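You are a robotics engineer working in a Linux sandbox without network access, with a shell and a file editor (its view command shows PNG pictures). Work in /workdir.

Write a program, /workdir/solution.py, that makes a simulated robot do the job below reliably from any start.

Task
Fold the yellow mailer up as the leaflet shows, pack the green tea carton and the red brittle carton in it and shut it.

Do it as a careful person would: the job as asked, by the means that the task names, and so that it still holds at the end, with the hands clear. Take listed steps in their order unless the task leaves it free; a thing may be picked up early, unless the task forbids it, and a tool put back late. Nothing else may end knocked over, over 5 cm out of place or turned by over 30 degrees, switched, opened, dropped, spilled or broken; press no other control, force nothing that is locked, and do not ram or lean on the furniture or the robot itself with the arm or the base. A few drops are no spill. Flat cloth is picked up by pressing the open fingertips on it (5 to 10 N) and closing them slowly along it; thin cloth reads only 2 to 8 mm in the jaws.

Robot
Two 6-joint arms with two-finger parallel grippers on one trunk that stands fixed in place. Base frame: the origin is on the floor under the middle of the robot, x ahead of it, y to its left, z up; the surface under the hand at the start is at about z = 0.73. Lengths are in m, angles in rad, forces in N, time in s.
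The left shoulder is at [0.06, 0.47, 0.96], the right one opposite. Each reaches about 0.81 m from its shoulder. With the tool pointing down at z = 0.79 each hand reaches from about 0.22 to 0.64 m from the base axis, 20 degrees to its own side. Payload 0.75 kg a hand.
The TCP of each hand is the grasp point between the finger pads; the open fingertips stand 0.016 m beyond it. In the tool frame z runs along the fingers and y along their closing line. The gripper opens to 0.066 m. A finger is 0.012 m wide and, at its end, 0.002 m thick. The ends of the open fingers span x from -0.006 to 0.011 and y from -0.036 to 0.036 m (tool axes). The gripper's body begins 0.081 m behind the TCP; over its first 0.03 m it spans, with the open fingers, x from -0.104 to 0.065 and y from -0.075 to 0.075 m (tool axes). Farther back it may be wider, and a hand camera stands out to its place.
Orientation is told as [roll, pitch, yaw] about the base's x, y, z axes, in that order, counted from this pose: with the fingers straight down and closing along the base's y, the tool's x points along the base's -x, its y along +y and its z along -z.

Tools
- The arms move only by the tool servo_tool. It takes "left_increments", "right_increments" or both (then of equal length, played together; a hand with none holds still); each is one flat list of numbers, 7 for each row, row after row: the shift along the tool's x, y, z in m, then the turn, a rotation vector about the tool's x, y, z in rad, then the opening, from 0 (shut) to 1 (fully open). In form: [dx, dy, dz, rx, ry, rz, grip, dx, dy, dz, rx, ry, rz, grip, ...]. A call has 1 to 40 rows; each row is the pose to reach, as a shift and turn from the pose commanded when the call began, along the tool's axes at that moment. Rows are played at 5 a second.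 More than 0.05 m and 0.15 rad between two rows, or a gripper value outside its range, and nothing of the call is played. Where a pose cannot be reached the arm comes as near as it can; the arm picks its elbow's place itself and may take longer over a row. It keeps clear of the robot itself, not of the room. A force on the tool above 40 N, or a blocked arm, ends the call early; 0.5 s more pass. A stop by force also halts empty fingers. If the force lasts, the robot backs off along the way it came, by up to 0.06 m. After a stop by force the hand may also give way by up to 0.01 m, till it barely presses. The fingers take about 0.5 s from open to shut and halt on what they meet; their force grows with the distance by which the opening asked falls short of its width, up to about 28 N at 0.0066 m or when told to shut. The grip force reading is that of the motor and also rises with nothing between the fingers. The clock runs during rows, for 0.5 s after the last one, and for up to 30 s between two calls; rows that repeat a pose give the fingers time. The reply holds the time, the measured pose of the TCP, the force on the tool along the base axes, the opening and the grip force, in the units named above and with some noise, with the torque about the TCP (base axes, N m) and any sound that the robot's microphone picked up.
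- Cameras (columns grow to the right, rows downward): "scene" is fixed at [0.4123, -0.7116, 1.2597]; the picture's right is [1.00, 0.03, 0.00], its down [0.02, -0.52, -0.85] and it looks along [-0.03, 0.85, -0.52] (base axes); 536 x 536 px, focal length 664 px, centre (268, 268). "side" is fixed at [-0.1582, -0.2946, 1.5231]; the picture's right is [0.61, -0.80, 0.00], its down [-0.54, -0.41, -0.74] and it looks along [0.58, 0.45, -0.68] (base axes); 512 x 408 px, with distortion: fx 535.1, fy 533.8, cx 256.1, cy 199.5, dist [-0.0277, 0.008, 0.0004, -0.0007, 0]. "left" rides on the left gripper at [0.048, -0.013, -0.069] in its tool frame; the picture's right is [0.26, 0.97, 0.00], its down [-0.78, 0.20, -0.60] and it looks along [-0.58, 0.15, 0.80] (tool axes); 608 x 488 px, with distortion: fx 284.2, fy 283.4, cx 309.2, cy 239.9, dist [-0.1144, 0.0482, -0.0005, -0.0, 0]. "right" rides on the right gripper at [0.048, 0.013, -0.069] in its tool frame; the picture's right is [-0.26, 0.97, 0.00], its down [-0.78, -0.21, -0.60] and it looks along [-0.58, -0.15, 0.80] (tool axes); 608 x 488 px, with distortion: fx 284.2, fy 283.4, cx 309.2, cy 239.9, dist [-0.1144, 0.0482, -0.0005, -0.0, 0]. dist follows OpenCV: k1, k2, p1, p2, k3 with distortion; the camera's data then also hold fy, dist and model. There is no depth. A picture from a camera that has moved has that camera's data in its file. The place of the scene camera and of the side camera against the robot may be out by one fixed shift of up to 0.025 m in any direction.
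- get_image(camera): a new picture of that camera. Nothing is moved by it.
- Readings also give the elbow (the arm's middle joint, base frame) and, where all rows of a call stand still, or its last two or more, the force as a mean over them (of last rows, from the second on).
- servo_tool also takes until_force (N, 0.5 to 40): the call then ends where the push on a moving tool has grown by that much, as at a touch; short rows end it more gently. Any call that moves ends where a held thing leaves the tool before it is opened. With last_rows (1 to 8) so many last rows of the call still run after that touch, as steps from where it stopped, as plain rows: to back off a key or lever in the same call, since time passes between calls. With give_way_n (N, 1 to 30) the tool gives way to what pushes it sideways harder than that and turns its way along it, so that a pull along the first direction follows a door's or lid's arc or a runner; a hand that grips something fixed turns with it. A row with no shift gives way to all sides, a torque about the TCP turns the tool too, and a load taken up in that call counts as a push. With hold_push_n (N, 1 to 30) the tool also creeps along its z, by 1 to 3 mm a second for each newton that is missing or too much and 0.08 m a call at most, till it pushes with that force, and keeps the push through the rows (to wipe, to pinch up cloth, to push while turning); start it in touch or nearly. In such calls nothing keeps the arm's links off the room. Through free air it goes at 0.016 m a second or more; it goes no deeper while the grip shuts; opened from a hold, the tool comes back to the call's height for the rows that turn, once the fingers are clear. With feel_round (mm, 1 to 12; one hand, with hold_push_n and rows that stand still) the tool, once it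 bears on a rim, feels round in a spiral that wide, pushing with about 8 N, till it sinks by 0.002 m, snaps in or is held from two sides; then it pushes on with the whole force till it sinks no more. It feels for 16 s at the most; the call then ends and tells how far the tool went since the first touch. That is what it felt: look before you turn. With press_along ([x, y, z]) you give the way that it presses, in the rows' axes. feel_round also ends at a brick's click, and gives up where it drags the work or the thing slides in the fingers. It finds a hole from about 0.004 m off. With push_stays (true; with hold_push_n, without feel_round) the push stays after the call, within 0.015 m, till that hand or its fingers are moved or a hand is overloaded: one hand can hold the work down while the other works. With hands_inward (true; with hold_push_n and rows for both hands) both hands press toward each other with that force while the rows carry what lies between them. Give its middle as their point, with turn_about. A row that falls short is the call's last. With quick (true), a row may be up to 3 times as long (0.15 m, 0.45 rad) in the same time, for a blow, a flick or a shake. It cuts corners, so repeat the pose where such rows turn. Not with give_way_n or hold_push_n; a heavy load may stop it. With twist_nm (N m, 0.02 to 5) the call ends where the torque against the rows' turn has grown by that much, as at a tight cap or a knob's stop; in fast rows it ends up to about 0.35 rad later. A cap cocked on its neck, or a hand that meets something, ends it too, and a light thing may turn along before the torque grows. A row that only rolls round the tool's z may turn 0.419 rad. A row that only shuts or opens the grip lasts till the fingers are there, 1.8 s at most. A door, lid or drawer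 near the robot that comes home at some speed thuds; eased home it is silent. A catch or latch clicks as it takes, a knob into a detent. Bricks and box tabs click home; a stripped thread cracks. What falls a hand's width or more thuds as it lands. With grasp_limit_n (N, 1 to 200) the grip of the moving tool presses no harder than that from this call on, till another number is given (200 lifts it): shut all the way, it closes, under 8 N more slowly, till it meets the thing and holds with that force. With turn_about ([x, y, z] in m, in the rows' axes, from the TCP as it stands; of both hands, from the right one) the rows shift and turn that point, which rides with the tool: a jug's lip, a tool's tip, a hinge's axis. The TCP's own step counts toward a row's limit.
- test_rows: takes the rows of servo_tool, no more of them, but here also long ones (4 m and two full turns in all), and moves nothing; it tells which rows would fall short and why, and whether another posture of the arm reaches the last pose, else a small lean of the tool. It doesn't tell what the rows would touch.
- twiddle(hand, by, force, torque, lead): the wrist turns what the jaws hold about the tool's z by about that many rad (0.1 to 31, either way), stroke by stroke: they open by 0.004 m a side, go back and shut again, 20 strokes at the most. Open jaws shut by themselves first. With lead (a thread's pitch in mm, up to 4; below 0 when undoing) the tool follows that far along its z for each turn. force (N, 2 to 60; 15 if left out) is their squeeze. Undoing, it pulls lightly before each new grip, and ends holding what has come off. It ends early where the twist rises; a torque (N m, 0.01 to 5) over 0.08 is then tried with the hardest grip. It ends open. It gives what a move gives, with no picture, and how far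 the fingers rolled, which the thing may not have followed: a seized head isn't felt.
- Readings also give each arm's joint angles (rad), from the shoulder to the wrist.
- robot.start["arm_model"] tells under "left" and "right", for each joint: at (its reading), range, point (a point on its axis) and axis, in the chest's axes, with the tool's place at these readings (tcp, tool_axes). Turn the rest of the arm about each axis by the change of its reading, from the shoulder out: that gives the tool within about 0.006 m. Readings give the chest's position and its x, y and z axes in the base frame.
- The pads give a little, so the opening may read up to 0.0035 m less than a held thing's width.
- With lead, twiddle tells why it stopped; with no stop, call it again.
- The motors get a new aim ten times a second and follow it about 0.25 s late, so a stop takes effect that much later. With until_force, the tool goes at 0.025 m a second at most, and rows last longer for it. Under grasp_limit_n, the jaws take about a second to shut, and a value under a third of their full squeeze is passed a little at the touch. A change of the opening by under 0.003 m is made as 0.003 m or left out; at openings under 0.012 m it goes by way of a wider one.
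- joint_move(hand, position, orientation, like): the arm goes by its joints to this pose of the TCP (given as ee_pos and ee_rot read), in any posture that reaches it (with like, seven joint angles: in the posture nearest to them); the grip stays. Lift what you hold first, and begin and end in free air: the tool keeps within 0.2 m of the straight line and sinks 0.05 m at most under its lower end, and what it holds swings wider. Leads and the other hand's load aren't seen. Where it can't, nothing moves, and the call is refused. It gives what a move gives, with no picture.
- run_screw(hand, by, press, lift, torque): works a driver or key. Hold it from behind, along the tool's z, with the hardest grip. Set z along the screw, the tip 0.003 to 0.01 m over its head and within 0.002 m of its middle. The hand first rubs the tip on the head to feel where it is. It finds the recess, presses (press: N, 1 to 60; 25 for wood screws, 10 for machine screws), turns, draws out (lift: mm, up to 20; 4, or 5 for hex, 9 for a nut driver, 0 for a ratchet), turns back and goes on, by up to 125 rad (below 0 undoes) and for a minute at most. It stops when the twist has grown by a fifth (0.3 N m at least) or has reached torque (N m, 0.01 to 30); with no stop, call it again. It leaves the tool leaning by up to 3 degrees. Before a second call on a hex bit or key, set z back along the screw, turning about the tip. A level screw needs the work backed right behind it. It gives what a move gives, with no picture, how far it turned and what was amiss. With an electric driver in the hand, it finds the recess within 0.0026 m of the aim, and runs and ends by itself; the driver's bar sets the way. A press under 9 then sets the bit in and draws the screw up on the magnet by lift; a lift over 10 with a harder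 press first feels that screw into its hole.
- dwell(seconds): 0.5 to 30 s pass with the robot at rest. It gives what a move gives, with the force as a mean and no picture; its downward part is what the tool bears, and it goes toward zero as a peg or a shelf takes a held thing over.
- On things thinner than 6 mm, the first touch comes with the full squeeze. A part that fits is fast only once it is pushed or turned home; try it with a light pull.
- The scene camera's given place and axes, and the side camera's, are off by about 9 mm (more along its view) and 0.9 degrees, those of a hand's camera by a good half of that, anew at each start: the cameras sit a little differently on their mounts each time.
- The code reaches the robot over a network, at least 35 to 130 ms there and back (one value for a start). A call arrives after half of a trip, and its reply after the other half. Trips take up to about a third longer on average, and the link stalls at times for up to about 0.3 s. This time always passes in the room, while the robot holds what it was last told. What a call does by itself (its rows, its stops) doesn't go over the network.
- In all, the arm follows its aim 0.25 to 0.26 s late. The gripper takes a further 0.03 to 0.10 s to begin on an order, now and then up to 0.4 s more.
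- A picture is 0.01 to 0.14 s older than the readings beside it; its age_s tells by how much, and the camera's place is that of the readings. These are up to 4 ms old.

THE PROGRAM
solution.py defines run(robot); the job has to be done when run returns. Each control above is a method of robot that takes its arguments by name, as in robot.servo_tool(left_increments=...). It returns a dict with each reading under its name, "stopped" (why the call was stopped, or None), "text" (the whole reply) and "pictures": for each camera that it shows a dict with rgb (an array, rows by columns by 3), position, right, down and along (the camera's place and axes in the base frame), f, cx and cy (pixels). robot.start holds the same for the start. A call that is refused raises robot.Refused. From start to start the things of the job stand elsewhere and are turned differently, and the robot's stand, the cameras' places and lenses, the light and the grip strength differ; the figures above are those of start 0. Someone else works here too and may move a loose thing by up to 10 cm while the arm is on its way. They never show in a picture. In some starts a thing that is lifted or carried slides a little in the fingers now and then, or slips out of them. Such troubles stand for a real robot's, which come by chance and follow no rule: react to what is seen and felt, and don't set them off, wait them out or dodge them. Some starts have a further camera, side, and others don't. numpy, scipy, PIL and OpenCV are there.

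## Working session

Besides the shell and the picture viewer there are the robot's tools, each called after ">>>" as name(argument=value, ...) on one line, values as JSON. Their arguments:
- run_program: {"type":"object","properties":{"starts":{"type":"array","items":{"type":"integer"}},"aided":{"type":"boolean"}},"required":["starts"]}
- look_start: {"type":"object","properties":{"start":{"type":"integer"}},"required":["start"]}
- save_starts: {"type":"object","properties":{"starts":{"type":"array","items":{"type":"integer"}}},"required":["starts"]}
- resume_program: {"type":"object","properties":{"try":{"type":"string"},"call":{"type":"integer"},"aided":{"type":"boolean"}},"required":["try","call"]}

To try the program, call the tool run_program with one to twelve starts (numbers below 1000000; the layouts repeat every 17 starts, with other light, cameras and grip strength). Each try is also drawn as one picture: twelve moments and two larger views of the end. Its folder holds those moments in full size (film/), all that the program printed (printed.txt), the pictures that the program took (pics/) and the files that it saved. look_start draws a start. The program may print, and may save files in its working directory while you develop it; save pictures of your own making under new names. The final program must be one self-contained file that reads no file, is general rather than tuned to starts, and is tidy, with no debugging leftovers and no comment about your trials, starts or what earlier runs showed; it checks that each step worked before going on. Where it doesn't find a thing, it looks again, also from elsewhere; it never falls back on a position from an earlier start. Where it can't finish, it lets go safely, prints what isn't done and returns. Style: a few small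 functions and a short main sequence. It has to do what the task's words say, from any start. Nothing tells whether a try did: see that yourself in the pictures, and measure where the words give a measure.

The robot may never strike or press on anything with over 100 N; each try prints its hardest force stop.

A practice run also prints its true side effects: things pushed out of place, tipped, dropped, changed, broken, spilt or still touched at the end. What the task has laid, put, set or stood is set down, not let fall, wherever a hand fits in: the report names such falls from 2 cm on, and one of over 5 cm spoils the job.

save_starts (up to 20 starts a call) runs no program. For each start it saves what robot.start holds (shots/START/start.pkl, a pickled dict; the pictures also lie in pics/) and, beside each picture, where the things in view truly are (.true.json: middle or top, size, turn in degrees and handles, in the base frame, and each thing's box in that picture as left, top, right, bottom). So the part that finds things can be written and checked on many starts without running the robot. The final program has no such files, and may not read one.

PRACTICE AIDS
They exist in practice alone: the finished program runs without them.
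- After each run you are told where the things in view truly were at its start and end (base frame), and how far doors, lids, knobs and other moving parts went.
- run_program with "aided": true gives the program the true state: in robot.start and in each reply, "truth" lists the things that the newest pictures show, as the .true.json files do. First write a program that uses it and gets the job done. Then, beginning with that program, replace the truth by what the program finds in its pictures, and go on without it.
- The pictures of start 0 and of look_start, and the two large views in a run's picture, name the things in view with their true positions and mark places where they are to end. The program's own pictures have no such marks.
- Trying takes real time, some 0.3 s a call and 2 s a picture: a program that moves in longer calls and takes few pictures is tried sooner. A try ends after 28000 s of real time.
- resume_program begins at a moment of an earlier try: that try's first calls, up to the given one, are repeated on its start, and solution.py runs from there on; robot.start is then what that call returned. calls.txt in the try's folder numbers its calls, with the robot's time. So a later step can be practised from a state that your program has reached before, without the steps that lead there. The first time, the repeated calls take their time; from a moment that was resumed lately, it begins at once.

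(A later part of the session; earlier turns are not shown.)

```bash
cd /workdir && sed -n 561,1060p final.py
```

```text
    miss = np.abs(misses(change)).mean() + 0.006 * cut_off.mean() + 0.7 / scale
    return miss, moved(place, np.r_[change[:2], 0, 0, 0, change[2]])


def find_carton(views, carton, tolerance=0.008):
    """The place of a carton on the table (the middle of its underside), or None if no view fits it well enough."""
    found = [(tolerance, None)]
    for view in views:
        mask = carton_mask(view, carton)
        plan = cv2.morphologyEx(np.uint8(from_above(view, mask > 0, carton.size[2] / 2)), cv2.MORPH_CLOSE, disc(3))
        for contour in cv2.findContours(plan, cv2.RETR_EXTERNAL, cv2.CHAIN_APPROX_SIMPLE)[0]:
            middle, (width, length), degrees = cv2.minAreaRect(contour[..., ::-1].copy())
            if 0.06 < max(width, length) * GRID_STEP < 0.17 and 0.025 < min(width, length) * GRID_STEP < 0.1:
                start = on_table(*GRID[0, 0] + np.array(middle) * GRID_STEP, degrees + 90 * (length > width))
                if SIDES[carton.side] * (start[1, 3] - 0.12) > -0.15:
                    found.append(fit_carton(view, carton, mask, start))
    return min(found, key=lambda candidate: candidate[0])[1]


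# ---------------------------------------------------------------- the cell

class Cell:
    """The robot and what is known of the mailer."""

    def __init__(self, robot):
        self.robot, self.reply = robot, robot.start
        self.arms = {side: Arm(robot.start, side) for side in SIDES}
        self.place, self.angles = None, dict.fromkeys(CREASES, 0.)
        self.clicks, self.attempt = 0, 0
        pictures = robot.start['pictures']
        self.fixed = {name: camera_pose(pictures[name]) for name in pictures if name not in SIDES}

    def view(self, camera, doubt=(0.002, 0.005)):
        picture = self.robot.get_image(camera=camera)['pictures'][camera]
        frame = self.fixed[camera] if camera in self.fixed else self.arms[camera].where() @ self.arms[camera].mount
        return View(picture, frame, doubt)

    def frames(self, **changes):
        return panel_frames(self.place, {**self.angles, **changes})

    def play(self, rows, options):
        """Plays rows for one hand or both. Gives why they were stopped, if they were."""
        earlier = {side: copy(arm) for side, arm in self.arms.items()}
        numbers = {side + '_increments': self.arms[side].increments(rows[side]) for side in rows}
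        try:
            self.reply = self.robot.servo_tool(**numbers, **options)
        except self.robot.Refused as refusal:
            self.arms = earlier
            raise Trouble(refusal) from refusal
        self.clicks += self.reply['text'].count('click')
        stop = self.reply['stopped'] or ('out of reach' in self.reply['text'] and 'a pose is out of reach')
        for arm in self.arms.values():
            arm.read(self.reply)
            if stop:
                arm.restart()
        return stop

    def anchor(self, side):
        """Tells an arm in free air its pose outright, so that later increments count from a known one."""
        arm = self.arms[side]
        earlier, arm.allowance = (arm.allowance, arm.command), np.zeros(6)
        arm.command = arm.aim()
        turn = Rotation.from_matrix(arm.command[:3, :3] @ POINTING_DOWN).as_euler('xyz')
        try:
            self.reply = self.robot.joint_move(hand=side, position=arm.command[:3, 3].tolist(),
                                               orientation=turn.tolist(), like=list(self.reply[side + '_joint angles']))
        except self.robot.Refused:
            arm.allowance, arm.command = earlier
            return
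        arm.read(self.reply)
        if self.reply['stopped']:
            arm.restart()

    def move(self, carrying=False, options=None, **keys):
        """Takes one hand or both through their keys. Card that slides out of the jaws is no reason to stop."""
        for side, way in keys.items():
            if self.arms[side].allowance.any() and way[0].step is None:
                self.anchor(side)
        routes = {side: arm.route(keys.get(side, ())) for side, arm in self.arms.items()}
        ends = {side: routes[side][-1:] or [(arm.goal, arm.grip, arm.push)] for side, arm in self.arms.items()}
        while any(routes.values()):
            count = min(40, max(map(len, routes.values())))
            rows = {side: (route + route[-1:] * count)[:count] for side, route in routes.items() if route}
            stop = self.play(rows, options or {})
            if stop:
                check('left the tool' in stop and not carrying, stop)
                count = int(next(iter(re.findall(r'row (\d+)', self.reply['text'])), count))
            routes = {side: route[count:] for side, route in routes.items()}
            if stop:
                routes = {side: self.arms[side].rejoin(route or ends[side]) for side, route in routes.items()}


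# ---------------------------------------------------------------- calibration

FLAT = dict.fromkeys(CREASES, 0.)
RIGID = np.full(6 + len(CREASES), 1e-6)
NARROWING = (0.02, 0.014, 0.01, 0.006, 0.004, 0.0025, 0.0015, 0.0015)
CALIBRATION_POSES = (
    ((20, 140, 190), -80, 25, 180), ((0, 130, 90), -90, 35, 115), ((40, 140, 80), -85, 45, -130),
    ((-10, 150, 110), -140, 20, -155), ((60, 140, 70), -100, 62, -100), ((20, 150, 110), -75, 18, 140))
Sighting = namedtuple('Sighting', 'side joints camera weights')


def place_camera(view, place, search):
    """The pose of a view's camera in the frame of the flat blank, and the weights of its errors."""
    starts = [place] + ([seek([view], FLAT)] if search else [])
    best = max((fit([view], start, FLAT, RIGID, NARROWING) for start in starts), key=lambda found: found.score)
    check(best.score > 15 and best.share > 0.5, 'the flat mailer is not seen clearly')
    spread = np.linalg.inv(best.information[-6:, -6:]) + np.diag(np.repeat([0.0004, 0.002], 3) ** 2)
    return inv(best.place) @ best.cameras[0], np.linalg.cholesky(np.linalg.inv(spread)).T


def adjust_arms(cell, sightings, place):
    """Finds the joint offsets, the camera mounts and the blank's place that explain the sightings."""
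    spread = np.r_[np.tile([.015, .015, .015, .05, .04, .05, .004, .004, .009, .008, .008, .008], 2), .03, .03, .05]

    def misses(scaled):
        values = scaled * spread
        for arm, own in zip(cell.arms.values(), values[:24].reshape(2, 12)):
            arm.offsets, arm.mount = own[:6], arm.stated_mount @ pose(own[6:9], exp(own[9:]))
        cell.place = moved(place, np.r_[values[24:26], 0, 0, 0, values[26]])
        found = [scaled]
        for side, joints, camera, weights in sightings:
            arm = cell.arms[side]
            found.append(weights @ gap(arm.forward(joints + arm.offsets) @ arm.mount, cell.place @ camera))
        return np.concatenate(found)
    before = {side: arm.offsets for side, arm in cell.arms.items()}
    left_over = misses(least_squares(misses, np.zeros(len(spread)), loss='soft_l1', f_scale=2).x)[len(spread):]
    for side, arm in cell.arms.items():
        arm.goal = arm.goal + arm.offsets - before[side]
    return np.sqrt(np.mean(left_over.reshape(-1, 6) ** 2, axis=1))


def calibrate(cell):
    """Looks at the flat blank from several poses to learn where the hands and the cameras truly are."""
    place = cell.place = seek([cell.view(camera) for camera in (*cell.fixed, *SIDES)], FLAT)
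    middle = pose([np.clip(place[0, 3], 0.32, 0.36), np.clip(place[1, 3], 0.08, 0.13), TABLE])
    sightings = []
    for number, posture in enumerate(CALIBRATION_POSES):
        cell.move(**{side: [key(side, middle, *posture, grip=1, step=None)] for side in SIDES})
        for side, arm in cell.arms.items():
            view = cell.view(side, (0.012, 0.05) if number < 2 else (0.005, 0.02))
            with suppress(Trouble):
                sightings.append(Sighting(side, arm.joints, *place_camera(view, cell.place, number < 2)))
        misfit = adjust_arms(cell, sightings, place)
    for side in SIDES:
        agreeing = sum(sighting.side == side and miss < 3 for sighting, miss in zip(sightings, misfit))
        check(agreeing >= 5, f'the views from the {side} hand do not agree')
    for name in list(cell.fixed):
        try:
            cell.fixed[name] = cell.place @ place_camera(cell.view(name, (0.015, 0.015)), cell.place, True)[0]
        except Trouble:
            del cell.fixed[name]


# ---------------------------------------------------------------- keeping track of the mailer

def support(views, found, angles):
    """How well edges and outlines in the views agree with the mailer at these angles."""
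    frames = panel_frames(found.place, angles)
    cover = sum(view.cover(frames, camera) for view, camera in zip(views, found.cameras))
    return rate(views, found.cameras, frames, 0.004)[0] + cover / 2


def recognise(views, place, angles, loose):
    """Fits the mailer to the views; the loose creases may have any angle."""
    slack = [1 + min(5, abs(angles[name]) / 3) for name in CREASES]
    doubt = np.r_[0.02, 0.02, 0.0005, 0.003, 0.003, 0.1, np.radians(slack)]
    found = fit(views, place, angles, doubt, NARROWING, loose)
    if found.share < 0.6:
        other = fit(views, seek(views, angles), angles, doubt, NARROWING, loose)
        found = max(found, other, key=lambda one: one.score)
    if not loose:
        return found
    bent = dict(found.angles)
    for crease in loose:
        def merit(degrees):
            return support(views, found, {**bent, crease: degrees}) - abs(degrees - angles[crease]) / 20
        bent[crease] = max(range(-20, 91, 5), key=merit)
        doubt[6 + CREASES.index(crease)] = 0.1
    return fit(views, found.place, bent, doubt, NARROWING[3:])


def survey(cell, side, *loose):
    """Looks where the mailer is, as this side's hand sees it above all, and how its creases are bent."""
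    views = [cell.view(side, (0.001, 0.004)), cell.view(OTHER[side], (0.0025, 0.006))]
    views += [cell.view(name, (0.003, 0.001)) for name in cell.fixed]
    found = recognise(views, cell.place, cell.angles, loose)
    check(found.score > 15, 'the mailer is not seen clearly')
    cell.place, cell.angles = on_table(*found.place[:2, 3], heading(found.place)), found.angles


def lies_at(cell, target, slack):
    """Whether no corner of the mailer's floor is more than about the slack (m) from its place at the target."""
    miss = np.abs(gap(cell.place, target))
    return miss[:2].max() < slack and miss[5] < 6 * slack


# ---------------------------------------------------------------- moving the hands and the mailer

UP = np.array([0., 0., 1.])
GENTLE, FIRM = {'grasp_limit_n': 7}, {'grasp_limit_n': 200}


def swung(panel, point, angles):
    """Where a point of the flat blank (mm) lies in the mailer's frame at these crease angles."""
    return apply(panel_frames(np.eye(4), angles)[panel], np.array(point) / 1000) * 1000


def backed(held, distance):
    """A key, drawn back along the fingers (mm)."""
    return held._replace(pose=held.pose @ pose((0, 0, -distance / 1000)))


def shifted(cell, side, shift, step=30):
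    """A key that shifts a hand (mm, along the base axes) and eases its push."""
    arm = cell.arms[side]
    return Key(pose(np.array(shift) / 1000) @ arm.forward(arm.goal), arm.grip, np.zeros(3), step / 1000)


def away(cell, side, distance=100):
    """Keys that ease a hand's push and draw it straight back along its fingers."""
    here = shifted(cell, side, (0, 0, 0))
    return [here, backed(here, distance)]


def beside(cell, side, spin=180, y=180):
    return key(side, cell.place, (0, y, 130), -90, 40, spin, step=None)


def aloft(cell, side):
    """A key high beside the mailer, from which the hand's camera sees it."""
    return key(side, cell.place, (-10, 190, 170), -85, 32, 180, 1, step=None)


def press(cell, side, x, y, toward, lean, spin, grip=0., force=22):
    """Keys that hold the blank down with the fingertips."""
    def at(height, **more):
        tip = (x, y + (height - BOARD) * np.tan(np.radians(lean)) / 2, height)
        return key(side, cell.place, tip, toward, lean, spin, grip, **more)
    return [at(90, step=None), at(12, step=30), at(BOARD, step=5), at(BOARD, push=-UP * force)]


def drag(cell, target):
    """Slides the blank over the table under the fingertips of both hands."""
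    here, spots, ways = cell.place, {}, {}

    def at(side, spot, place, height, push=(0, 0, 0), step=12):
        tip = apply(place, np.array([spot[0], SIDES[side] * spot[1], height]) / 1000)
        return key(side, pose(tip), (0, 0, 0), -90, 25 if side == 'left' else 42, 180, push=push, step=step)

    def suits(side, spot):
        hand = at(side, spot, here, 0).pose
        return hand[0, 3] > max(0.275, here[0, 3] - 0.045) and cell.arms[side].reaches(hand)
    for side in SIDES:
        spots[side] = max(((0, 130), (85, 120), (-85, 120), (185, 115)), key=partial(suits, side))
    cell.move(**{side: [at(side, spot, here, 90, step=None)] for side, spot in spots.items()})
    for side, spot in spots.items():
        on = partial(at, side, spot)
        shift = gap(on(target, 0).pose, on(here, 0).pose)[:3] * (1, SIDES[side], 1)
        pull = 2.5 * shift / max(np.linalg.norm(shift), 0.01) - UP * 7
        way = [on(here, 14, step=38), on(here, BOARD, step=4), on(here, BOARD, -UP * 7)]
        way += [on(moved(here, part * gap(target, here)), BOARD, pull, 30) for part in np.linspace(0, 1, 13)[1:]]
        ways[side] = way + [way[-1], on(target, BOARD, -UP * 4), on(target, BOARD), on(target, 90, step=30)]
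    cell.move(**ways)
    cell.place = target
    survey(cell, 'left')


def bring(cell, target, slack=0.008):
    """Drags the blank until it lies at the target, aiming past it by as much as the last drag fell short."""
    lag, stride = np.repeat((0.004, 0.02), 3), np.repeat((0.06, 0.4), 3)
    for _ in range(6):
        if not lies_at(cell, target, slack):
            miss = gap(target, cell.place)
            aim = moved(cell.place, np.clip(miss + np.clip(2 * miss, -lag, lag), -stride, stride))
            drag(cell, aim)
            lag = np.minimum(0.8 * np.abs(gap(aim, cell.place)), stride / 4)
    check(lies_at(cell, target, slack), 'the mailer does not slide into place')


def pinch_front_wall(cell, side, height=0., grip=0., force=12., **more):
    return key(side, cell.place, (-56.5, 42, 42 + height), -90, 32, -90, grip, push=-UP * force, **more)


def pinched(cell, side, most=0.007):
    return 0.0008 < cell.arms[side].width < most


def hold_box(cell, side, target, slack):
    """Pinches the front wall, slides the mailer to the target if need be, and holds it down there."""
    way = [pinch_front_wall(cell, side, 60, 0.7, 0, step=None), pinch_front_wall(cell, side, 0, 0.7, 0, step=20)]
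    cell.move(options=FIRM, **{side: way + [pinch_front_wall(cell, side, 0, grip, 0) for grip in (0.3, 0, 0, 0)]})
    check(pinched(cell, side), 'the front wall is not in the fingers')
    if not lies_at(cell, target, slack):
        cell.place = target
    cell.move(**{side: [pinch_front_wall(cell, side, force=0), pinch_front_wall(cell, side)]})


def leave_front_wall(cell, side):
    way = [pinch_front_wall(cell, side, 0, grip, 0) for grip in (0, 0.3, 0.6, 0.6)]
    return way + [pinch_front_wall(cell, side, 60, 0.6, 0, step=25)]


def slide_box(cell, target, slack):
    """Slides the folded box to the target between the fingertips of both hands.

    The farther right the box stands, the steeper the right hand comes, to stay above the things on that side.
    """
    def at(side, back=0., force=0., **more):
        lean = np.interp(cell.place[1, 3], (-0.04, 0.015), (20, 45)) if side == 'right' else 45
        return backed(key(side, cell.place, (-20, 95, 42), -90, lean, 180, push=(0, -force, 0), **more), back)
    for _ in range(3):
        if not lies_at(cell, target, slack):
            cell.move(**{side: [at(side, 95, step=None)] for side in SIDES})
            cell.move(**{side: [at(side, 15, step=25), at(side, step=5), at(side, force=6)] for side in SIDES})
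            cell.place = target
            cell.move(**{side: [at(side, force=6)] * 3 + [at(side), at(side, 15, step=8), at(side, 95, step=25)]
                         for side in SIDES})
            survey(cell, 'left')
    check(lies_at(cell, target, 2 * slack), 'the box does not slide into place')


# ---------------------------------------------------------------- folding: the front and back walls

FOLDING_PLACE = on_table(0.377, 0.12, 0)


def pry_wing(cell, force, angle):
    """Bends the flat left wing up by pushing on its cut edge with one fingertip, along the wing."""
    out, edge = np.array([0., 1., 0.]), np.array([187., 138., 0.])

    def at(tip, push=(0, 0, 0), step=5, lean=4):
        return key('left', cell.place, tip, -90, lean, 180, 1, 1, push, step)

    def arc(degrees, share=1., beyond=1, step=5):
        along = out * np.cos(np.radians(degrees)) + UP * np.sin(np.radians(degrees))
        tip = edge - out * 56 + along * (56 + beyond)
        return at(tip, -along * force * share, step, np.interp(degrees, (0, 50), (4, 12)))
    cell.move(left=[at(edge + out * 12 + UP * 70, step=None)])
    survey(cell, 'left')
    way = [at(edge + out * 12 + UP * 4, step=20), at(edge + out * 5, step=3),
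           at(edge + out, -out * 2 - UP, 2), at(edge + out, -out * force - UP)]
    cell.move(left=way + [arc(degrees) for degrees in np.linspace(0, angle, 13)])
    cell.move(left=[arc(angle, 0.5), arc(angle, 0), arc(angle, 0, 30, 15)])
    survey(cell, 'left', 'left lid wing')


def swing_lid(cell, angle=106):
    """Gets a finger under the bent wing, pinches the wing and swings the lid up by it, with the back wall."""
    def low(y, z, step):
        return key('left', cell.place, (185, y, z), -95, 56, 180, 1, 1, step=step)

    def at(wall, grip=0., y=121, step=14):
        wing = np.interp(wall, (0, 20, 60), (36, 15, 2))
        angles = {'back wall': wall, 'lid': min(0, 87 - wall), 'left lid wing': wing}
        frame = cell.place @ panel_frames(np.eye(4), angles)['left lid wing']
        return key('left', frame, (185, y, 0), -95, 90, 180, grip, 1, step=step)
    cell.move(left=[low(175, 50, None)])
    survey(cell, 'left')
    way = [low(152, 3, 14), low(120, 2.5, 7), at(0, 1, step=7)] + [at(0, grip) for grip in (0.7, 0.4, 0.2, 0, 0, 0)]
    cell.move(options=FIRM, left=way)
    check(pinched(cell, 'left'), 'the wing is not in the fingers')
    cell.move(left=[at(wall) for wall in np.linspace(0, angle, 16)[1:]] + [at(angle)] * 20)
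    way = [at(wall, step=25) for wall in np.linspace(angle, 48, 6)] + [at(48, grip) for grip in (0.3, 0.6, 0.6)]
    cell.move(left=way + [at(48, 0.6, 185, 25)])
    cell.angles.update({'back wall': 48, 'left lid wing': 12})
    survey(cell, 'left', 'back wall', 'left lid wing')


def lift_lid(cell):
    """Lifts the lid off the table, so that there is room for the blank farther out and a way to take hold of it."""
    if cell.angles['back wall'] > 38:
        return
    far = apply(cell.place, EDGES.points)[:, 0].max()
    bring(cell, on_table(np.clip(far - 0.29, 0.31, 0.33), 0.12, 0))
    if cell.angles['left lid wing'] < 12:
        cell.move(right=press(cell, 'right', 180, 115, -60, 38, 90))
        for force in (10, 12, 14):
            if cell.angles['left lid wing'] < 12:
                pry_wing(cell, force, 50)
        check(cell.angles['left lid wing'] >= 9, 'the wing does not come off the table')
        cell.move(right=away(cell, 'right', 60))
    cell.move(right=press(cell, 'right', -30, 62, -80, 45, -90))
    swing_lid(cell)
    check(cell.angles['back wall'] > 38, 'the lid has not come up')
    cell.move(right=away(cell, 'right', 120))


def crease_front_wall(cell, tilt=45, twist=25):
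    """Holds the flat front wall down and lifts the rest by the left wing, so that the wall's crease takes a set.

    The wing, which was bent to get under the lid, is bent back meanwhile.
    """
    def at(tilt, wing, grip=0., y=100, step=14):
        tilted = about((0, -1, 0), tilt, (*PANELS['front wall'].hinge, 0))
        frames = panel_frames(tilted, {**cell.angles, 'left lid wing': wing})
        return key('left', cell.place @ frames['left lid wing'], (178, y, BOARD / 2), -97, 90, 180, grip, step=step)
    now = np.interp(cell.angles['left lid wing'], (-25, 22, 65), (-25, 22, 38))
    cell.move(right=press(cell, 'right', -84, 60, -88, 45, -90, force=20))
    way = [beside(cell, 'left'), at(0, now, 1, 165, None), at(0, now, 1, step=20)]
    way += [at(0, now, grip) for grip in (0.6, 0.3, 0, 0, 0)]
    way += [at(part * tilt, now * (1 - part)) for part in np.linspace(0, 1, 8)[1:]]
    cell.move(left=way + [at(tilt, -twist / 2)] + [at(tilt, -twist)] * 8)
    way = [at(part * tilt, 0, step=22) for part in np.linspace(1, 0, 5)] + [at(0, 0, grip) for grip in (0.4, 0.8, 0.8)]
    cell.move(left=way + [at(0, 0, 0.8, 165, 25), beside(cell, 'left')])
    cell.move(right=away(cell, 'right'))
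    cell.angles.update({'left lid wing': 0, 'front wall': 13})


def push_front_wall(cell, angle):
    """Gets a finger under the front wall and folds it far over, so that it springs back to upright."""
    slope = np.array([np.sin(np.radians(16.5)), 0, -np.cos(np.radians(16.5))])

    def at(wall, shift=(0, 0, 0), force=0., step=12):
        hinge, along = np.array([-56.5, -15, 1]), np.array([-np.cos(np.radians(wall)), 0, np.sin(np.radians(wall))])
        tip = hinge + along * 64.5 + np.interp(wall, (50, 74), (9, 17)) * (slope if wall < 74 else -along) + shift
        frame = cell.place @ pose(tip / 1000) @ about((-1, 0, 0), np.interp(wall, (60, 110), (0, 15)))
        return key('left', frame, (0, 0, 0), 0, 12, 180, 1, 1, -along * force, step)
    now = min(74, cell.angles['front wall'])
    way = [at(now, (-14, 0, 30), step=20), at(now, (-12, 0, 0)), at(now, step=4)]
    way += [at(wall, force=np.interp(wall, (40, 60), (3, 0)), step=7) for wall in np.linspace(now, 74, 9)]
    cell.move(left=way + [at(wall) for wall in np.linspace(74, angle, 7)[1:]] + [at(angle)] * 25)
    cell.move(left=[at(wall, step=20) for wall in np.linspace(angle, 74, 5)] + [at(74, (-5, 0, 55), step=25)])
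    cell.angles.update({'front wall': 86, 'left front ear': -15, 'right front ear': -15})
    survey(cell, 'left', 'front wall')


def raise_front_wall(cell):
    bring(cell, on_table(0.388, 0.12, 0))
    if cell.angles['front wall'] < 7:
        crease_front_wall(cell)
    cell.move(left=[key('left', cell.place, (-120, 25, 100), 0, 4, 180, 1, 1, step=None)])
    survey(cell, 'left', 'front wall', 'left lid wing')
    check(cell.angles['front wall'] >= 7, 'the front wall does not come off the table')
    cell.move(right=press(cell, 'right', 28, 75, -95, 47, -90))
    push_front_wall(cell, 156)
    if 7 < cell.angles['front wall'] < 84.5:
        push_front_wall(cell, 161)
    check(cell.angles['front wall'] > 81, 'the front wall does not stand')
    cell.move(right=away(cell, 'right', 120))


def raise_back_wall(cell, angle=156):
    """Folds the back wall far over from behind, so that it springs back to nearly upright."""
    def at(wall, clear=2., y=68, step=14):
        tip = swung('back wall', (np.interp(wall, (90, 130), (144, 112)), y, -clear), {'back wall': wall})
        toward, lean = np.interp(wall, (60, 100), (-100, -117)), np.interp(wall, (100, 160), (82, 48))
        return key('left', cell.place, tip, toward, lean, -108, step=step)
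    bring(cell, FOLDING_PLACE, 0.01)
    now = cell.angles['back wall']
    cell.move(right=press(cell, 'right', 5, 170, -90, 45, -90, 1))
    way = [beside(cell, 'left', -140), at(now + 10, 30, 200, None), at(now, 18, 170, 30), at(now, 14, step=20)]
    cell.move(left=way + [at(wall) for wall in np.linspace(now, angle, 12)] + [at(angle)] * 25)
    way = [at(wall, step=22) for wall in np.linspace(angle, angle / 2, 6)]
    cell.move(left=way + [at(angle / 2, 12, 180, 30), beside(cell, 'left')])
    survey(cell, 'left', 'back wall')
    check(cell.angles['back wall'] > 68, 'the back wall does not stand')
    cell.move(right=away(cell, 'right'))


# ---------------------------------------------------------------- folding: the sides

def side_creases(side):
    return [f'{side} {name}' for name in ('outer wall', 'wall top', 'inner wall', 'back ear', 'front ear')]


def push_ear(cell, side, end):
    """Folds an ear far in, so that it springs back to square."""
    wall, ear = end + ' wall', f'left {end} ear'
    sign, height, lean, spin, swerve, angle = (1, 12, 53, 180, 14, 155) if end == 'back' else (-1, 22, 54, -110, 5, 158)

    def at(turn, z=0., step=10, shift=(0, 0, 0)):
        tip = swung(ear, (sign * (56.5 + height), 132, z), {wall: cell.angles[wall], ear: turn})
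        toward = -90 + sign * np.interp(turn, (60, 150), (0, swerve))
        return key(side, cell.place, tip + shift, toward, lean, spin, step=step)
    now = cell.angles[f'{side} {end} ear']
    way = [at(now, -18, None, (0, 60, 70)), at(now, -18, 30, (0, 25, 0)), at(now, -18, 15)]
    way += [at(turn, np.interp(turn, (0, 90, 150), (-6, -1, -4))) for turn in np.linspace(now, angle, 11)[1:]]
    cell.move(**{side: way + way[-1:] * 20})
    way = [at(turn, -3, 18) for turn in np.linspace(angle, angle / 2, 5)]
    cell.move(**{side: way + [at(angle / 2, -3, 35, (0, 90, 60))]})
    cell.angles[f'{side} {end} ear'] = 88


def fold_ears(cell, side):
    for _ in range(3):
        open_ears = [end for end in ('back', 'front') if cell.angles[f'{side} {end} ear'] < 68]
        if not open_ears:
            return
        for end in open_ears:
            push_ear(cell, side, end)
        survey(cell, side, f'{side} back ear', f'{side} front ear')
    raise Trouble(f'the {side} ears do not stay in')


def on_inner_wall(outer, roll, reach, z=0.):
    """A place on the inner wall, with the outer wall raised and the inner wall rolled by these angles."""
    angles = {'left outer wall': outer, 'left wall top': roll / 2, 'left inner wall': roll / 2}
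    return swung('left inner wall', (0, 165 + reach, z), angles)
```

```bash
cd /workdir && sed -n 1061,1586p final.py
```

```text
def raise_side(cell, side):
    """The hand on the front wall tips the blank onto a finger of the other, which then raises the side."""
    other, sign = OTHER[side], SIDES[side]

    def at(tip, step=14):
        return key(side, cell.place, tip + np.array([-12, 0, 0]), -90, 50, 180, 1, 1, step=step)

    def holding(degrees, aside, force=0):
        held = pinch_front_wall(cell, other, force=force)
        change = pose((0, -sign * aside / 1000, degrees / 1000)) @ about((sign, 0, 0), degrees, (0, -sign * 93, 0))
        return held._replace(pose=cell.place @ change @ inv(cell.place) @ held.pose, step=0.007)
    cell.move(**{other: [holding(0, 0), holding(6, 0), holding(6, 40)], side: [at((0, 208, 70), None)]})
    cell.move(**{side: [at((0, 208, 4)), at((0, 192, 4), 10)]})
    cell.move(**{other: [holding(6, 0), holding(0, 0), holding(0, 0, 12)]})
    way = [at(on_inner_wall(outer, np.interp(outer, (0, 90), (10, 30)), 24)) for outer in np.linspace(0, 90, 10)]
    cell.move(**{side: way + [at(on_inner_wall(92, 45, 22))] * 15})
    rest = on_inner_wall(45, 15, 22, -12)
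    cell.move(**{side: [at(on_inner_wall(70, 30, 22), 20), at(rest, 20), at(rest + (0, 75, 25), 25)]})
    cell.angles.update({f'{side} outer wall': 48, f'{side} wall top': 7, f'{side} inner wall': 3})
    survey(cell, side, f'{side} outer wall')
    check(cell.angles[f'{side} outer wall'] > 30, f'the {side} side has not come up')


def pinch_back_wall(cell, wall, back=0., grip=0., force=0., **more):
    frame = cell.place @ about((0, -1, 0), wall - 90, (56.5, 0, BOARD / 2))
    return backed(key('right', frame, (56.5, 74, 49), -90, 68, -90, grip, push=-UP * force, **more), back)


def hold_back_wall(cell):
    """The right hand pinches the back wall past its flat ear and holds it upright."""
    cell.move(right=leave_front_wall(cell, 'right') + [beside(cell, 'right', -90)])
    survey(cell, 'right', 'back wall')
    now = cell.angles['back wall']
    way = [pinch_back_wall(cell, now, 85, 0.8, step=None), pinch_back_wall(cell, now, 0, 0.8, step=20)]
    way += [pinch_back_wall(cell, now, 0, grip) for grip in (0.4, 0, 0, 0)]
    way += [pinch_back_wall(cell, wall) for wall in np.linspace(now, 87, 4)]
    cell.move(right=way + [pinch_back_wall(cell, 87, force=12)])
    check(pinched(cell, 'right'), 'the back wall is not in the fingers')
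    cell.angles['back wall'] = 87


def leave_back_wall(cell):
    way = [pinch_back_wall(cell, 86, 0, grip) for grip in (0, 0.3, 0.7, 0.7)]
    return way + [pinch_back_wall(cell, 86, 85, 0.7, step=25)]


def over_side(cell, side, y, z, grip=1., spin=180, **more):
    """A key from above with the inner fingertip at a place across the middle of a side."""
    frame = cell.place @ pose(np.array([2, SIDES[side] * y, z]) / 1000) @ about((0, -1, 0), 26)
    return key(side, frame, (0, 0, 0), -90, 0, spin, grip, -1, **{'step': 9, **more})


def roll_side(cell, side):
    """Rolls the raised side over the ears with one finger, backs it with the other and works its tabs home."""
    def astride(grip, z=12, **more):
        return over_side(cell, side, 95 - max(66 * grip, 5), z, grip, **more)
    approach = ((205, 130, None), (215, 55, 25), (150, 68, 14), (100, 82, 12), (78, 88, 9))
    way = [over_side(cell, side, y, z, step=step) for y, z, step in approach]
    for turn in np.linspace(50, 158, 12):
        _, y, z = on_inner_wall(90, turn, np.interp(turn, (50, 90, 140, 158), (32, 50, 54, 61)), -1)
        way.append(over_side(cell, side, y, z, min(1, (np.interp(turn, (95, 125), (120, 97)) - y) / 66)))
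    cell.move(**{side: way + [astride(grip) for grip in (0.42, 0.35, 0.28)]})
    for squeeze in (4, 7, 4):
        if cell.clicks < 2:
            cell.move(options=FIRM, **{side: [astride(grip) for grip in (0.2, 0.1, 0, 0, 0)]})
            cell.move(options={'grasp_limit_n': squeeze}, **{side: [astride(0)] * 3})
            way = ((10, 6), (9, 12), (8, 18), (8, 18), (8, 18), (8, 9), (8, 0))
            cell.move(**{side: [astride(0, z, push=-UP * force) for z, force in way]})
    cell.move(options=FIRM, **{side: [astride(grip) for grip in (0.25, 0.4, 0.4)] + [astride(0.4, 85, step=20)]})
    cell.angles.update(dict.fromkeys(side_creases(side), 90))


def seat_side(cell, side):
    """Presses the top of a rolled side down level, which sends the tabs home."""
    def at(z, **more):
        return over_side(cell, side, 87, z, 0, -90, **more)
    cell.move(**{side: [at(85), at(72), at(67, step=4)] + [at(67, push=-UP * 22)] * 4 + [at(67), at(125, step=20)]})


def side_is_fast(cell, side):
    return cell.clicks > 0 and cell.angles[f'{side} outer wall'] > 78


def fold_side(cell, side):
    other = OTHER[side]
    if side_is_fast(cell, side):
        return
    hold_box(cell, other, FOLDING_PLACE, 0.01)
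    if cell.angles[f'{side} outer wall'] < 30:
        fold_ears(cell, side)
        raise_side(cell, side)
    if side == 'left':
        hold_back_wall(cell)
    roll_side(cell, side)
    leave = leave_back_wall(cell) if side == 'left' else leave_front_wall(cell, other)
    cell.move(**{other: leave + [beside(cell, other)]})
    seat_side(cell, side)
    cell.move(**{side: [beside(cell, side)]})
    survey(cell, other, f'{side} outer wall')
    check(side_is_fast(cell, side), f'the {side} tabs have not clicked home')


# ---------------------------------------------------------------- packing

HALF_HAND = np.array([(28, 75, -81), (-28, 75, -81), (65, 25, -69), (-112, 22, -99), (-112, 22, -139)]) / 1000
HAND = np.r_[HALF_HAND, HALF_HAND * (1, -1, 1)]
PARKING = {'right': on_table(0.56, -0.135, 0), 'left': on_table(0.39, 0.5, 0)}
LOOKOUTS = {'right': ((0.3, -0.12), (0.46, -0.18), (0.34, -0.08)), 'left': ((0.32, 0.32), (0.3, 0.5), (0.44, 0.42))}
HALF_TURN = about((0, 0, 1), 180)
PACKING_PLACE, READY_PLACE = on_table(0.355, 0.06, 0), on_table(0.335, -0.115, 90)


def room_for(cell, hand):
    """How well the hand's body keeps clear of the robot's own front, the things around and the raised lid."""
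    x, y, z = apply(hand.pose, HAND).T
    rooms = [x - 0.16, 0.64 - x, y + 0.25 + np.maximum(z - TABLE - 0.1, 0) * 2]
    if cell.angles['back wall'] > 60:
        x, y, _ = apply(inv(cell.place) @ hand.pose, HAND).T
        rooms.append(np.hypot(x - 0.06, np.maximum(np.abs(y) - 0.138, 0)))
    return np.min(rooms, axis=1).clip(max=0.05).sum()


def locate(cell, carton):
    """Where a carton lies on the table; the hand goes looking for it where no camera shows it well."""
    side = carton.side
    for spot, tolerance in zip((None, *LOOKOUTS[side]), (0.0045, 0.005, 0.006, 0.008)):
        if spot:
            cell.move(**{side: [key(side, pose((*spot, TABLE)), (0, 0, 200), -10, 20, 180, 1, step=None)]})
        place = find_carton([cell.view(camera) for camera in (side, *cell.fixed)], carton, tolerance)
        if place is not None:
            return place
    raise Trouble(f'the {carton.name} is not in sight')


def hold_on(carton, place, height=0., grip=0., **more):
    """A key with the fingers across the carton, leaning along it."""
    return key(carton.side, place, (0, 0, 7 + height), 0, carton.lean, -90, grip, **more)


def best_grasp(cell, carton, place, targets):
    """Gives the carton with the lean of the hand on it, the frame of the grasp and the target that suits it.

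    The hand stands square to the carton unless it needs a slant to reach it.
    """
    arm = cell.arms[carton.side]
    for tilts, leans in (((0,), (0, -15)), ((9, -9), (0, -15)), ((16, -16), (0, -15)), ((0, 16, -16), (22,))):
        found = []
        for end, tilt, lean, target in product((np.eye(4), HALF_TURN), tilts, leans, targets):
            held, grasp = carton._replace(lean=carton.lean + lean), place @ end @ about((1, 0, 0), tilt, (0, 0, 7))
            keys = [hold_on(held, grasp, 100, step=None), hold_on(held, grasp, -5, step=40),
                    hold_on(held, target, 80, step=40), hold_on(held, target, step=40)]
            with suppress(Trouble):
                joints = np.array([row[0] for row in arm.route(keys)])
                leeway = min(0.1, np.abs(joints[:, None] - arm.limits).min())
                check(leeway > 0.02, 'a joint is at its limit')
                merit = room_for(cell, keys[1]) + leeway / 5 - len(joints) * 1e-4 - abs(lean) * 1e-3
                found.append((merit, held, grasp, target))
        if found:
            return max(found, key=lambda option: option[0])[1:]
    raise Trouble(f'the {carton.name} is out of reach')


def hover_over(cell, carton, targets):
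    """Brings the open hand over a carton and settles on a grasp by what the hand sees from there."""
    side = carton.side
    held, grasp, target = best_grasp(cell, carton, locate(cell, carton), targets)
    for height in (75, 100, 75, 100):
        above = hold_on(held, grasp, height, 1, step=25)
        cell.move(**{side: [hold_on(held, grasp, 100, 1, step=None), above]})
        seen = find_carton([cell.view(side)], carton)
        held, grasp, target = best_grasp(cell, carton, locate(cell, carton) if seen is None else seen, targets)
        miss = gap(hold_on(held, grasp, height).pose, above.pose)
        if seen is not None and np.linalg.norm(miss[:3]) < 0.03 and np.linalg.norm(miss[3:]) < 0.35:
            return held, grasp, target
    raise Trouble(f'the {carton.name} is not under the hand')


def pick_up(cell, carton, targets):
    side, opened = carton.side, (carton.size[1] + 0.017) / OPENING
    held, grasp, target = hover_over(cell, carton, targets)
    cell.move(**{side: [hold_on(held, grasp, 25, opened, step=20), hold_on(held, grasp, 0, opened, step=6)]})
    check(gap(cell.arms[side].where(), hold_on(held, grasp).pose)[2] < 0.006, 'the fingers have landed on something')
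    cell.move(options=GENTLE, **{side: [hold_on(held, grasp)] * 7})
    check(holds(cell, carton), f'the {carton.name} is not in the fingers')
    return held, grasp, target


def holds(cell, carton):
    arm = cell.arms[carton.side]
    return arm.grip < 0.3 and abs(arm.width - carton.size[1] + 0.001) < 0.005


def carry(cell, carton, place, target, over=()):
    """Carries the held carton to the target, low or by way of some places; sets it down and lets go."""
    side, opened = carton.side, (carton.size[1] + 0.007) / OPENING
    places = [pose(spot, target[:3, :3]) for spot in over]
    way = [hold_on(carton, place, 15, step=10)] + [hold_on(carton, one, step=25) for one in places]
    cell.move(True, **{side: way + [hold_on(carton, target, 15, step=20)]})
    check(holds(cell, carton), f'the {carton.name} has slipped out')
    cell.move(True, **{side: [hold_on(carton, target, 6, step=8), hold_on(carton, target, step=4, push=-UP * 2)]})
    way = [hold_on(carton, target, 0, opened)] * 3 + [hold_on(carton, target, 20, opened, step=10)]
    out, height = (places[-1], 30) if places else (target, 100)
    cell.move(options=FIRM, **{side: way + [hold_on(carton, out, height, opened, step=25)]})


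def in_the_way(carton, place):
    x, y, _ = carton_corners(carton, place).T
    if carton.side == 'left':
        return x.min() < 0.25 or np.any(y < 0.44 + np.maximum(x - 0.46, 0))
    return x.min() < 0.495 or y.max() > -0.08


def park(cell, carton):
    """Puts a carton aside if it lies where the blank or the hands will pass."""
    if in_the_way(carton, locate(cell, carton)):
        spot = PARKING[carton.side]
        carry(cell, *pick_up(cell, carton, [spot, spot @ HALF_TURN]))
        check(not in_the_way(carton, locate(cell, carton)), f'the {carton.name} is still in the way')


def fetch_red(cell):
    """Lays the red carton ready beside the box, which is slid aside first if its lid leaves the hand no room."""
    cell.move(right=[aloft(cell, 'right')])
    place = locate(cell, RED)
    if np.linalg.norm(gap(place, READY_PLACE)[:2]) < 0.02 and abs(place[0, 0]) < 0.2:
        return
    clear = max(place[1, 3], READY_PLACE[1, 3] - 0.02) + 0.235
    if cell.place[1, 3] < clear:
        slide_box(cell, on_table(0.36, clear + 0.02, 0), 0.01)
    carry(cell, *pick_up(cell, RED, [READY_PLACE]))
    survey(cell, 'left')


def lengthwise(carton):
    """The ways round in which a carton's hand can put it in the box."""
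    return [exp((0, 0, sign * np.pi / 2)) for sign in ((1, -1) if carton.side == 'left' else (1,))]


def in_box(cell, carton):
    """Whether the carton's hand, looking in from above, sees it inside the box."""
    side, arm = carton.side, cell.arms[carton.side]
    turn = max(lengthwise(carton),
               key=lambda one: np.sum(hold_on(carton, cell.place @ pose(turn=one)).pose * arm.where()))
    above, aside = (hold_on(carton, cell.place @ pose((-0.018, y, 0.115), turn), grip=1, step=25)
                    for y in (0, SIDES[side] * 0.18))
    if np.linalg.norm(gap(arm.where(), above.pose)[:2]) > 0.05:
        cell.move(**{side: [aside._replace(step=None)]})
    cell.move(**{side: [above]})
    view = cell.view(side)
    cell.move(**{side: [aside]})
    cell.move(left=[beside(cell, 'left')])
    survey(cell, 'left')
    inside = np.all(np.abs((GRID - cell.place[:2, 3]) @ cell.place[:2, :2]) < (0.056, 0.086), axis=2)
    area = np.sum(inside & from_above(view, carton_mask(view, carton) > 0, 0.03)) * GRID_STEP ** 2
    return area > 0.12 * carton.size[0] * carton.size[1]


def pack(cell, carton, level):
    """Carries a carton low to the side of the box, keeping clear of the lid, and over the wall into it."""
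    slide_box(cell, PACKING_PLACE, 0.015)
    if cell.attempt and in_box(cell, carton):
        return
    if carton is RED:
        fetch_red(cell)
        slide_box(cell, PACKING_PLACE, 0.015)
    targets = [cell.place @ pose((-0.007, 0, level), turn) for turn in lengthwise(carton)]
    held, place, target = pick_up(cell, carton, targets)
    (x, y, _), sign = (inv(cell.place) @ place)[:3, 3], SIDES[carton.side]
    lane = [(x, max(y, 0.29), 0.015), (-0.02, 0.29, 0.015)] if carton.side == 'left' else []
    over = [(-0.02, sign * 0.175, 0.015), (-0.02, sign * 0.175, 0.085), (-0.018, 0, 0.085)]
    carry(cell, held, place, target, apply(cell.place, lane + over))
    check(in_box(cell, carton), f'the {carton.name} is not in the box')


# ---------------------------------------------------------------- shutting

SHUTTING_PLACE = on_table(0.364, 0.026, 0)
WINGS = ('left lid wing', 'right lid wing')


def lid_slope(cell):
    """How far the lid leans over the box from upright."""
    return cell.angles['lid'] + cell.angles['back wall'] - 90


def with_lid(cell, slope):
    """The crease angles with the lid at this slope."""
    return {**cell.angles, 'lid': slope + 90 - cell.angles['back wall']}


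def fold_tuck(cell, angle=118):
    """The right hand holds the lid; the left one pinches the tuck flap from the side and turns it about its crease."""
    def flap(turn, grip=0., back=0., step=12):
        frame = cell.frames(**{'tuck flap': turn})['tuck flap']
        return backed(key('left', frame, (265, 44, BOARD / 2), -96, 90, 0, grip, step=step), back)

    def lid(y, grip, step=12):
        return key('right', cell.place, swung('lid', (186, y, BOARD / 2), cell.angles), -90, 66, -90, grip, step=step)
    if cell.angles['tuck flap'] > 45:
        return
    slide_box(cell, SHUTTING_PLACE, 0.007)
    now, shut = cell.angles['tuck flap'], (0.6, 0.3, 0, 0, 0)
    cell.move(left=[flap(now, 1, 70, None), flap(now, 1, step=20)], right=[lid(175, 0.9, None), lid(64, 0.9, 20)])
    cell.move(options=FIRM, left=[flap(now, grip) for grip in shut], right=[lid(64, grip) for grip in shut])
    cell.move(left=[flap(turn) for turn in np.linspace(now, angle, 12)[1:]])
    way = [flap(angle)] * 8 + [flap(turn) for turn in np.linspace(angle, angle / 2, 6)]
    cell.move(left=way + [flap(angle / 2, grip) for grip in (0.3, 0.6, 0.6)] + [flap(angle / 2, 0.6, 80, 25)])
    cell.move(right=[lid(64, grip) for grip in (0.3, 0.7, 0.7)] + [lid(175, 0.7, 25)])
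    survey(cell, 'left', 'lid', 'tuck flap')
    check(cell.angles['tuck flap'] > 45, 'the tuck flap is not folded')


def pinch_wing(cell, side, turn, slope, grip=0., back=0., step=15):
    """A key with the jaws across a wing, from above the upright lid; the hand rides with the wing and the lid.

    The left wing, softer for having been bent before, is held on a shorter lever. As the wings come to face
    each other, the hands lean apart to leave room for their rails.
    """
    upright, apart = with_lid(cell, 0), np.interp(turn, (68, 90), (0, 11))
    spot = (181, 127 - 1.2 * SIDES[side], BOARD / 2)
    tip = swung('left lid wing', spot, {**upright, 'left lid wing': turn}) - (0, apart / 3, 0)
    frame = about((0, -1, 0), slope, swung('lid', (121.5, 0, BOARD / 2), upright))
    frame = cell.place @ frame @ about((-SIDES[side], 0, 0), apart, tip * (1, SIDES[side], 1))
    push = (0, -apart / 6 * (grip == 0), 0)
    return backed(key(side, frame, tip, min(turn, 81) - 90, 25, -90, grip, push=push, step=step), back)


def wings_are_in(cell):
    """The lower the lid, the less a wing that is left outside can hang down, and the less is seen of one inside."""
    slope = lid_slope(cell)
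    return slope > 84 or slope > 30 and min(cell.angles[wing] for wing in WINGS) > np.interp(slope, (45, 65), (76, 45))


def take_wings(cell, *sides):
    slope, ways = lid_slope(cell), {}
    for side in sides:
        now = cell.angles[side + ' lid wing']
        opened = np.interp(now, (30, 80), (0.8, 0.35))
        way = [(now, slope, opened, 55, None), (now, slope, opened)]
        way += [(now, slope, part * opened) for part in (0.6, 0.25, 0, 0, 0)]
        ways[side] = [aloft(cell, side)] + [pinch_wing(cell, side, *one) for one in way]
    cell.move(options=FIRM, **ways)
    check(all(pinched(cell, side, 0.011) for side in sides), 'the wings are not in the fingers')


def set_lid(cell, high, deepest=80):
    """Bends the lid well down by its left wing, so that it will sink by itself, and hands it to the right hand."""
    def at(slope, grip=0., back=0., step=15):
        angles = {**with_lid(cell, slope), 'left lid wing': np.interp(slope, (40, 80), (0, -12))}
        frame = cell.frames(**angles)['left lid wing']
        return backed(key('left', frame, (192, 108, BOARD / 2), -96, 90, 0, grip, step=step), back)
    now = lid_slope(cell)
    way = [at(now, 1, 70, None), at(now, 1, step=20)] + [at(now, grip) for grip in (0.6, 0.3, 0, 0, 0)]
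    cell.move(options=FIRM, left=way, right=[aloft(cell, 'right')])
    check(pinched(cell, 'left'), 'the wing is not in the fingers')
    cell.move(left=[at(slope) for slope in np.linspace(now, deepest, 10)[1:]] + [at(deepest)] * 20)
    cell.move(left=[at(slope) for slope in np.linspace(deepest, high, 9)[1:]])
    cell.angles = {**with_lid(cell, high), 'left lid wing': 0}
    survey(cell, 'right')
    take_wings(cell, 'right')
    cell.move(left=[at(high, grip) for grip in (0.3, 0.7, 0.7)] + [at(high, 0.7, 70, 25)])


def tuck_wings(cell, high=12, low=40, angle=98):
    """Pinches both wings, turns them in at once, so that the box feels no net twist, and takes them down into the box.

    Fingers that have lost their wing would be caught behind it, so they go back up before they open.
    """
    def both(keys, options=None):
        cell.move(options=options, **{side: [pinch_wing(cell, side, *one) for one in keys] for side in SIDES})
    slide_box(cell, SHUTTING_PLACE, 0.012)
    if cell.angles['left lid wing'] < 30:
        set_lid(cell, high)
        take_wings(cell, 'left')
    else:
        take_wings(cell, *SIDES)
    cell.move(**{side: [pinch_wing(cell, side, turn, high) for turn in np.linspace(cell.angles[wing], 68, 11)]
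                 for side, wing in zip(SIDES, WINGS)})
    both([(68, high)] * 2 + [(turn, high) for turn in np.linspace(68, angle, 7)], {'grasp_limit_n': 4})
    both([(angle, lowered) for lowered in np.linspace(high, low, 9)[1:]] + [(angle, low)] * 3)
    if not all(pinched(cell, side, 0.011) for side in SIDES):
        both([(angle, raised) for raised in np.linspace(low, high, 9)])
        both([(90, high, 0.15)] + [(80, high, 0.3)] * 3 + [(76, high, 0.3, 55)], FIRM)
        raise Trouble('a wing has slipped out of the fingers')
    both([(90, low, 0.15)] + [(84, low, 0.3)] * 4 + [(84, low + 4, 0.3, 34)], FIRM)
    cell.move(**{side: [shifted(cell, side, (0, sign * 50, 8)), shifted(cell, side, (0, sign * 110, 40))]
                 for side, sign in SIDES.items()})
    cell.angles = {**with_lid(cell, low - 3), **dict.fromkeys(WINGS, 87)}
    survey(cell, 'right', 'lid', *WINGS)
    check(wings_are_in(cell), 'the wings are not inside')


def over_box(cell, tip, tilt, width=0., push=(0, 0, 0), step=8):
    """A key for the right hand from above, with the jaws along x and the front fingertip at a place."""
    frame = cell.place @ pose(tip / 1000) @ about((0, -1, 0), tilt)
    held = key('right', frame, (width / 2, 0, 2), -90, 32, -90, width / 66, step=step)
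    return held._replace(push=cell.place[:3, :3] @ push)


def behind_box(cell, x=0., y=0., **more):
    """A key with the back of the shut left fingers flat along the back wall."""
    tip = swung('back wall', (96, 8, -3), cell.angles) + (x, y, y / 3)
    return key('left', cell.place, tip, -114.6, 70, -99, **more)


def tuck_is_in(cell):
    return cell.angles['tuck flap'] > 76 and lid_slope(cell) > 56


def steer_tuck(cell, deepest=120):
    """One fingertip bends the tuck flap until its edge is behind the front wall; the other lowers the lid."""
    def at(slope, tuck, clear=4., off=0., step=7):
        angles = {**with_lid(cell, slope), 'tuck flap': tuck}
        front = swung('tuck flap', (np.interp(slope, (55, 70), (272, 266)), 28, -off), angles)
        x, _, z = swung('lid', (193, 28, -clear - off), angles) - front
        push = np.array([np.interp(tuck, (70, 115), (0, 3)), 0, -4 * (clear <= 0)]) * (off == 0)
        return over_box(cell, front, max(0, np.degrees(np.arctan2(z, x))), min(66, np.hypot(x, z)), push, step)
    slide_box(cell, SHUTTING_PLACE, 0.018)
    slope, tuck = lid_slope(cell), cell.angles['tuck flap']
    way = [behind_box(cell, 25, 130, step=None), behind_box(cell, 14, 10, step=25), behind_box(cell, step=6)]
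    over = key('right', cell.place, (-20, 110, 230), -50, 20, -90, 1, step=None)
    cell.move(right=[over, at(slope, tuck, 10, 50, None)], left=[beside(cell, 'left', -99, 220)] + way)
    way = [at(slope + share * (46 - slope), tuck + share * (deepest - tuck)) for share in np.linspace(0, 1, 10)]
    cell.move(right=[at(slope, tuck, 10, 12, 20)] + way + way[-1:] * 2)
    cell.move(right=[at(48, deepest, 2), at(54, deepest, 0), at(62, deepest, 0)] + [at(62, deepest, 0)] * 2)
    cell.move(right=[at(70, deepest - 6, 0)] * 2)
    cell.move(right=[at(70, 100, 0, 4, 5), at(70, 100, 0, 15)])
    cell.move(right=[shifted(cell, 'right', (-20, 0, 70))],
              left=[behind_box(cell, 14, 10, step=8), behind_box(cell, 25, 130, step=25)])
    cell.angles = {**with_lid(cell, 67), 'tuck flap': 100}
    survey(cell, 'right', 'lid', 'tuck flap', *WINGS)
    check(tuck_is_in(cell) and wings_are_in(cell), 'the tuck flap is not inside')


def press_lid(cell):
    def at(slope, clear=3., **more):
        return over_box(cell, swung('lid', (212, 0, -clear), with_lid(cell, slope)), 5, **more)
    now = lid_slope(cell)
    way = [at(now, 60, step=None), at(now, 20, step=25)] + [at(slope) for slope in np.linspace(now, 90, 4)]
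    cell.move(right=way + [at(90, push=-UP * 5)] * 25)
    cell.move(right=[at(90), at(90, 15, step=4), at(90, 90, step=25)])
    cell.move(**{side: [aloft(cell, side)] for side in SIDES})
    cell.angles = {**with_lid(cell, 89), 'tuck flap': 90}
    survey(cell, 'right', 'lid', 'tuck flap')
    check(lid_slope(cell) > 84 and tuck_is_in(cell), 'the lid does not stay shut')


def shut(cell):
    if not wings_are_in(cell):
        tuck_wings(cell)
    if not tuck_is_in(cell):
        steer_tuck(cell)
    press_lid(cell)


# ---------------------------------------------------------------- the job

def withdraw(cell):
    """Lets go of whatever the hands hold, a carton only once it is down, and takes them clear."""
    for carton in (RED, GREEN):
        if holds(cell, carton):
            height = (cell.arms[carton.side].where()[2, 3] - TABLE) * 1000 - 23
            with suppress(Trouble):
                cell.move(True, {'until_force': 20}, **{carton.side: [shifted(cell, carton.side, (0, 0, -height), 8)]})
    for side in SIDES:
        here = shifted(cell, side, (0, 0, 0))
        opened = max(here.grip, min(1, cell.arms[side].width / OPENING + 0.2))
        with suppress(Trouble):
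            cell.move(options=FIRM, **{side: [here._replace(grip=opened)] * 4})
        for shift in (unit(0.4 * UP - here.pose[:3, 2]) * 70, UP * 60):
            with suppress(Trouble):
                cell.move(**{side: [shifted(cell, side, shift)]})
    for side in SIDES:
        with suppress(Trouble):
            cell.move(**{side: [key(side, on_table(0.36, 0.1, 0), (-10, 210, 190), -85, 32, 180, 1, step=None)]})


def look_anew(cell, loose):
    """Finds the mailer again after a mishap, first from afar and then from close by; these creases may have moved."""
    survey(cell, 'left', *loose)
    cell.move(**{side: [aloft(cell, side)] for side in SIDES})
    survey(cell, 'left', *loose)


def persist(cell, step, loose):
    """Does a step, and tries again after a mishap."""
    cell.clicks = 0
    for cell.attempt in range(5):
        try:
            if cell.attempt and step is not calibrate:
                look_anew(cell, loose)
            return step(cell)
        except Trouble as trouble:
            print(f'Trouble: {trouble}.')
            withdraw(cell)
    raise Trouble('gave up')


STEPS = (
    ('find the mailer', calibrate, ()),
    ('put the red carton aside', partial(park, carton=RED), ()),
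    ('put the green carton aside', partial(park, carton=GREEN), ()),
    ('lift the lid', lift_lid, ('back wall', 'left lid wing')),
    ('raise the front wall', raise_front_wall, ('back wall', 'front wall', 'left lid wing')),
    ('raise the back wall', raise_back_wall, ('back wall', 'front wall')),
    ('fold the left side', partial(fold_side, side='left'), ('back wall', *side_creases('left'))),
    ('fold the right side', partial(fold_side, side='right'), side_creases('right')),
    ('fetch the red carton', fetch_red, ()),
    ('pack the green carton', partial(pack, carton=GREEN, level=0.0026), ()),
    ('pack the red carton', partial(pack, carton=RED, level=0.0216), ()),
    ('fold the tuck flap', fold_tuck, ('lid', 'tuck flap')),
    ('shut the lid', shut, ('lid', 'tuck flap', *WINGS)))


def run(robot):
    cell = Cell(robot)
    for number, (_, step, loose) in enumerate(STEPS):
        try:
            persist(cell, step, loose)
        except Trouble:
            print('Not done:', '; '.join(name for name, _, _ in STEPS[number:]) + '.')
            return
    print('The mailer is folded, packed and shut.')
```

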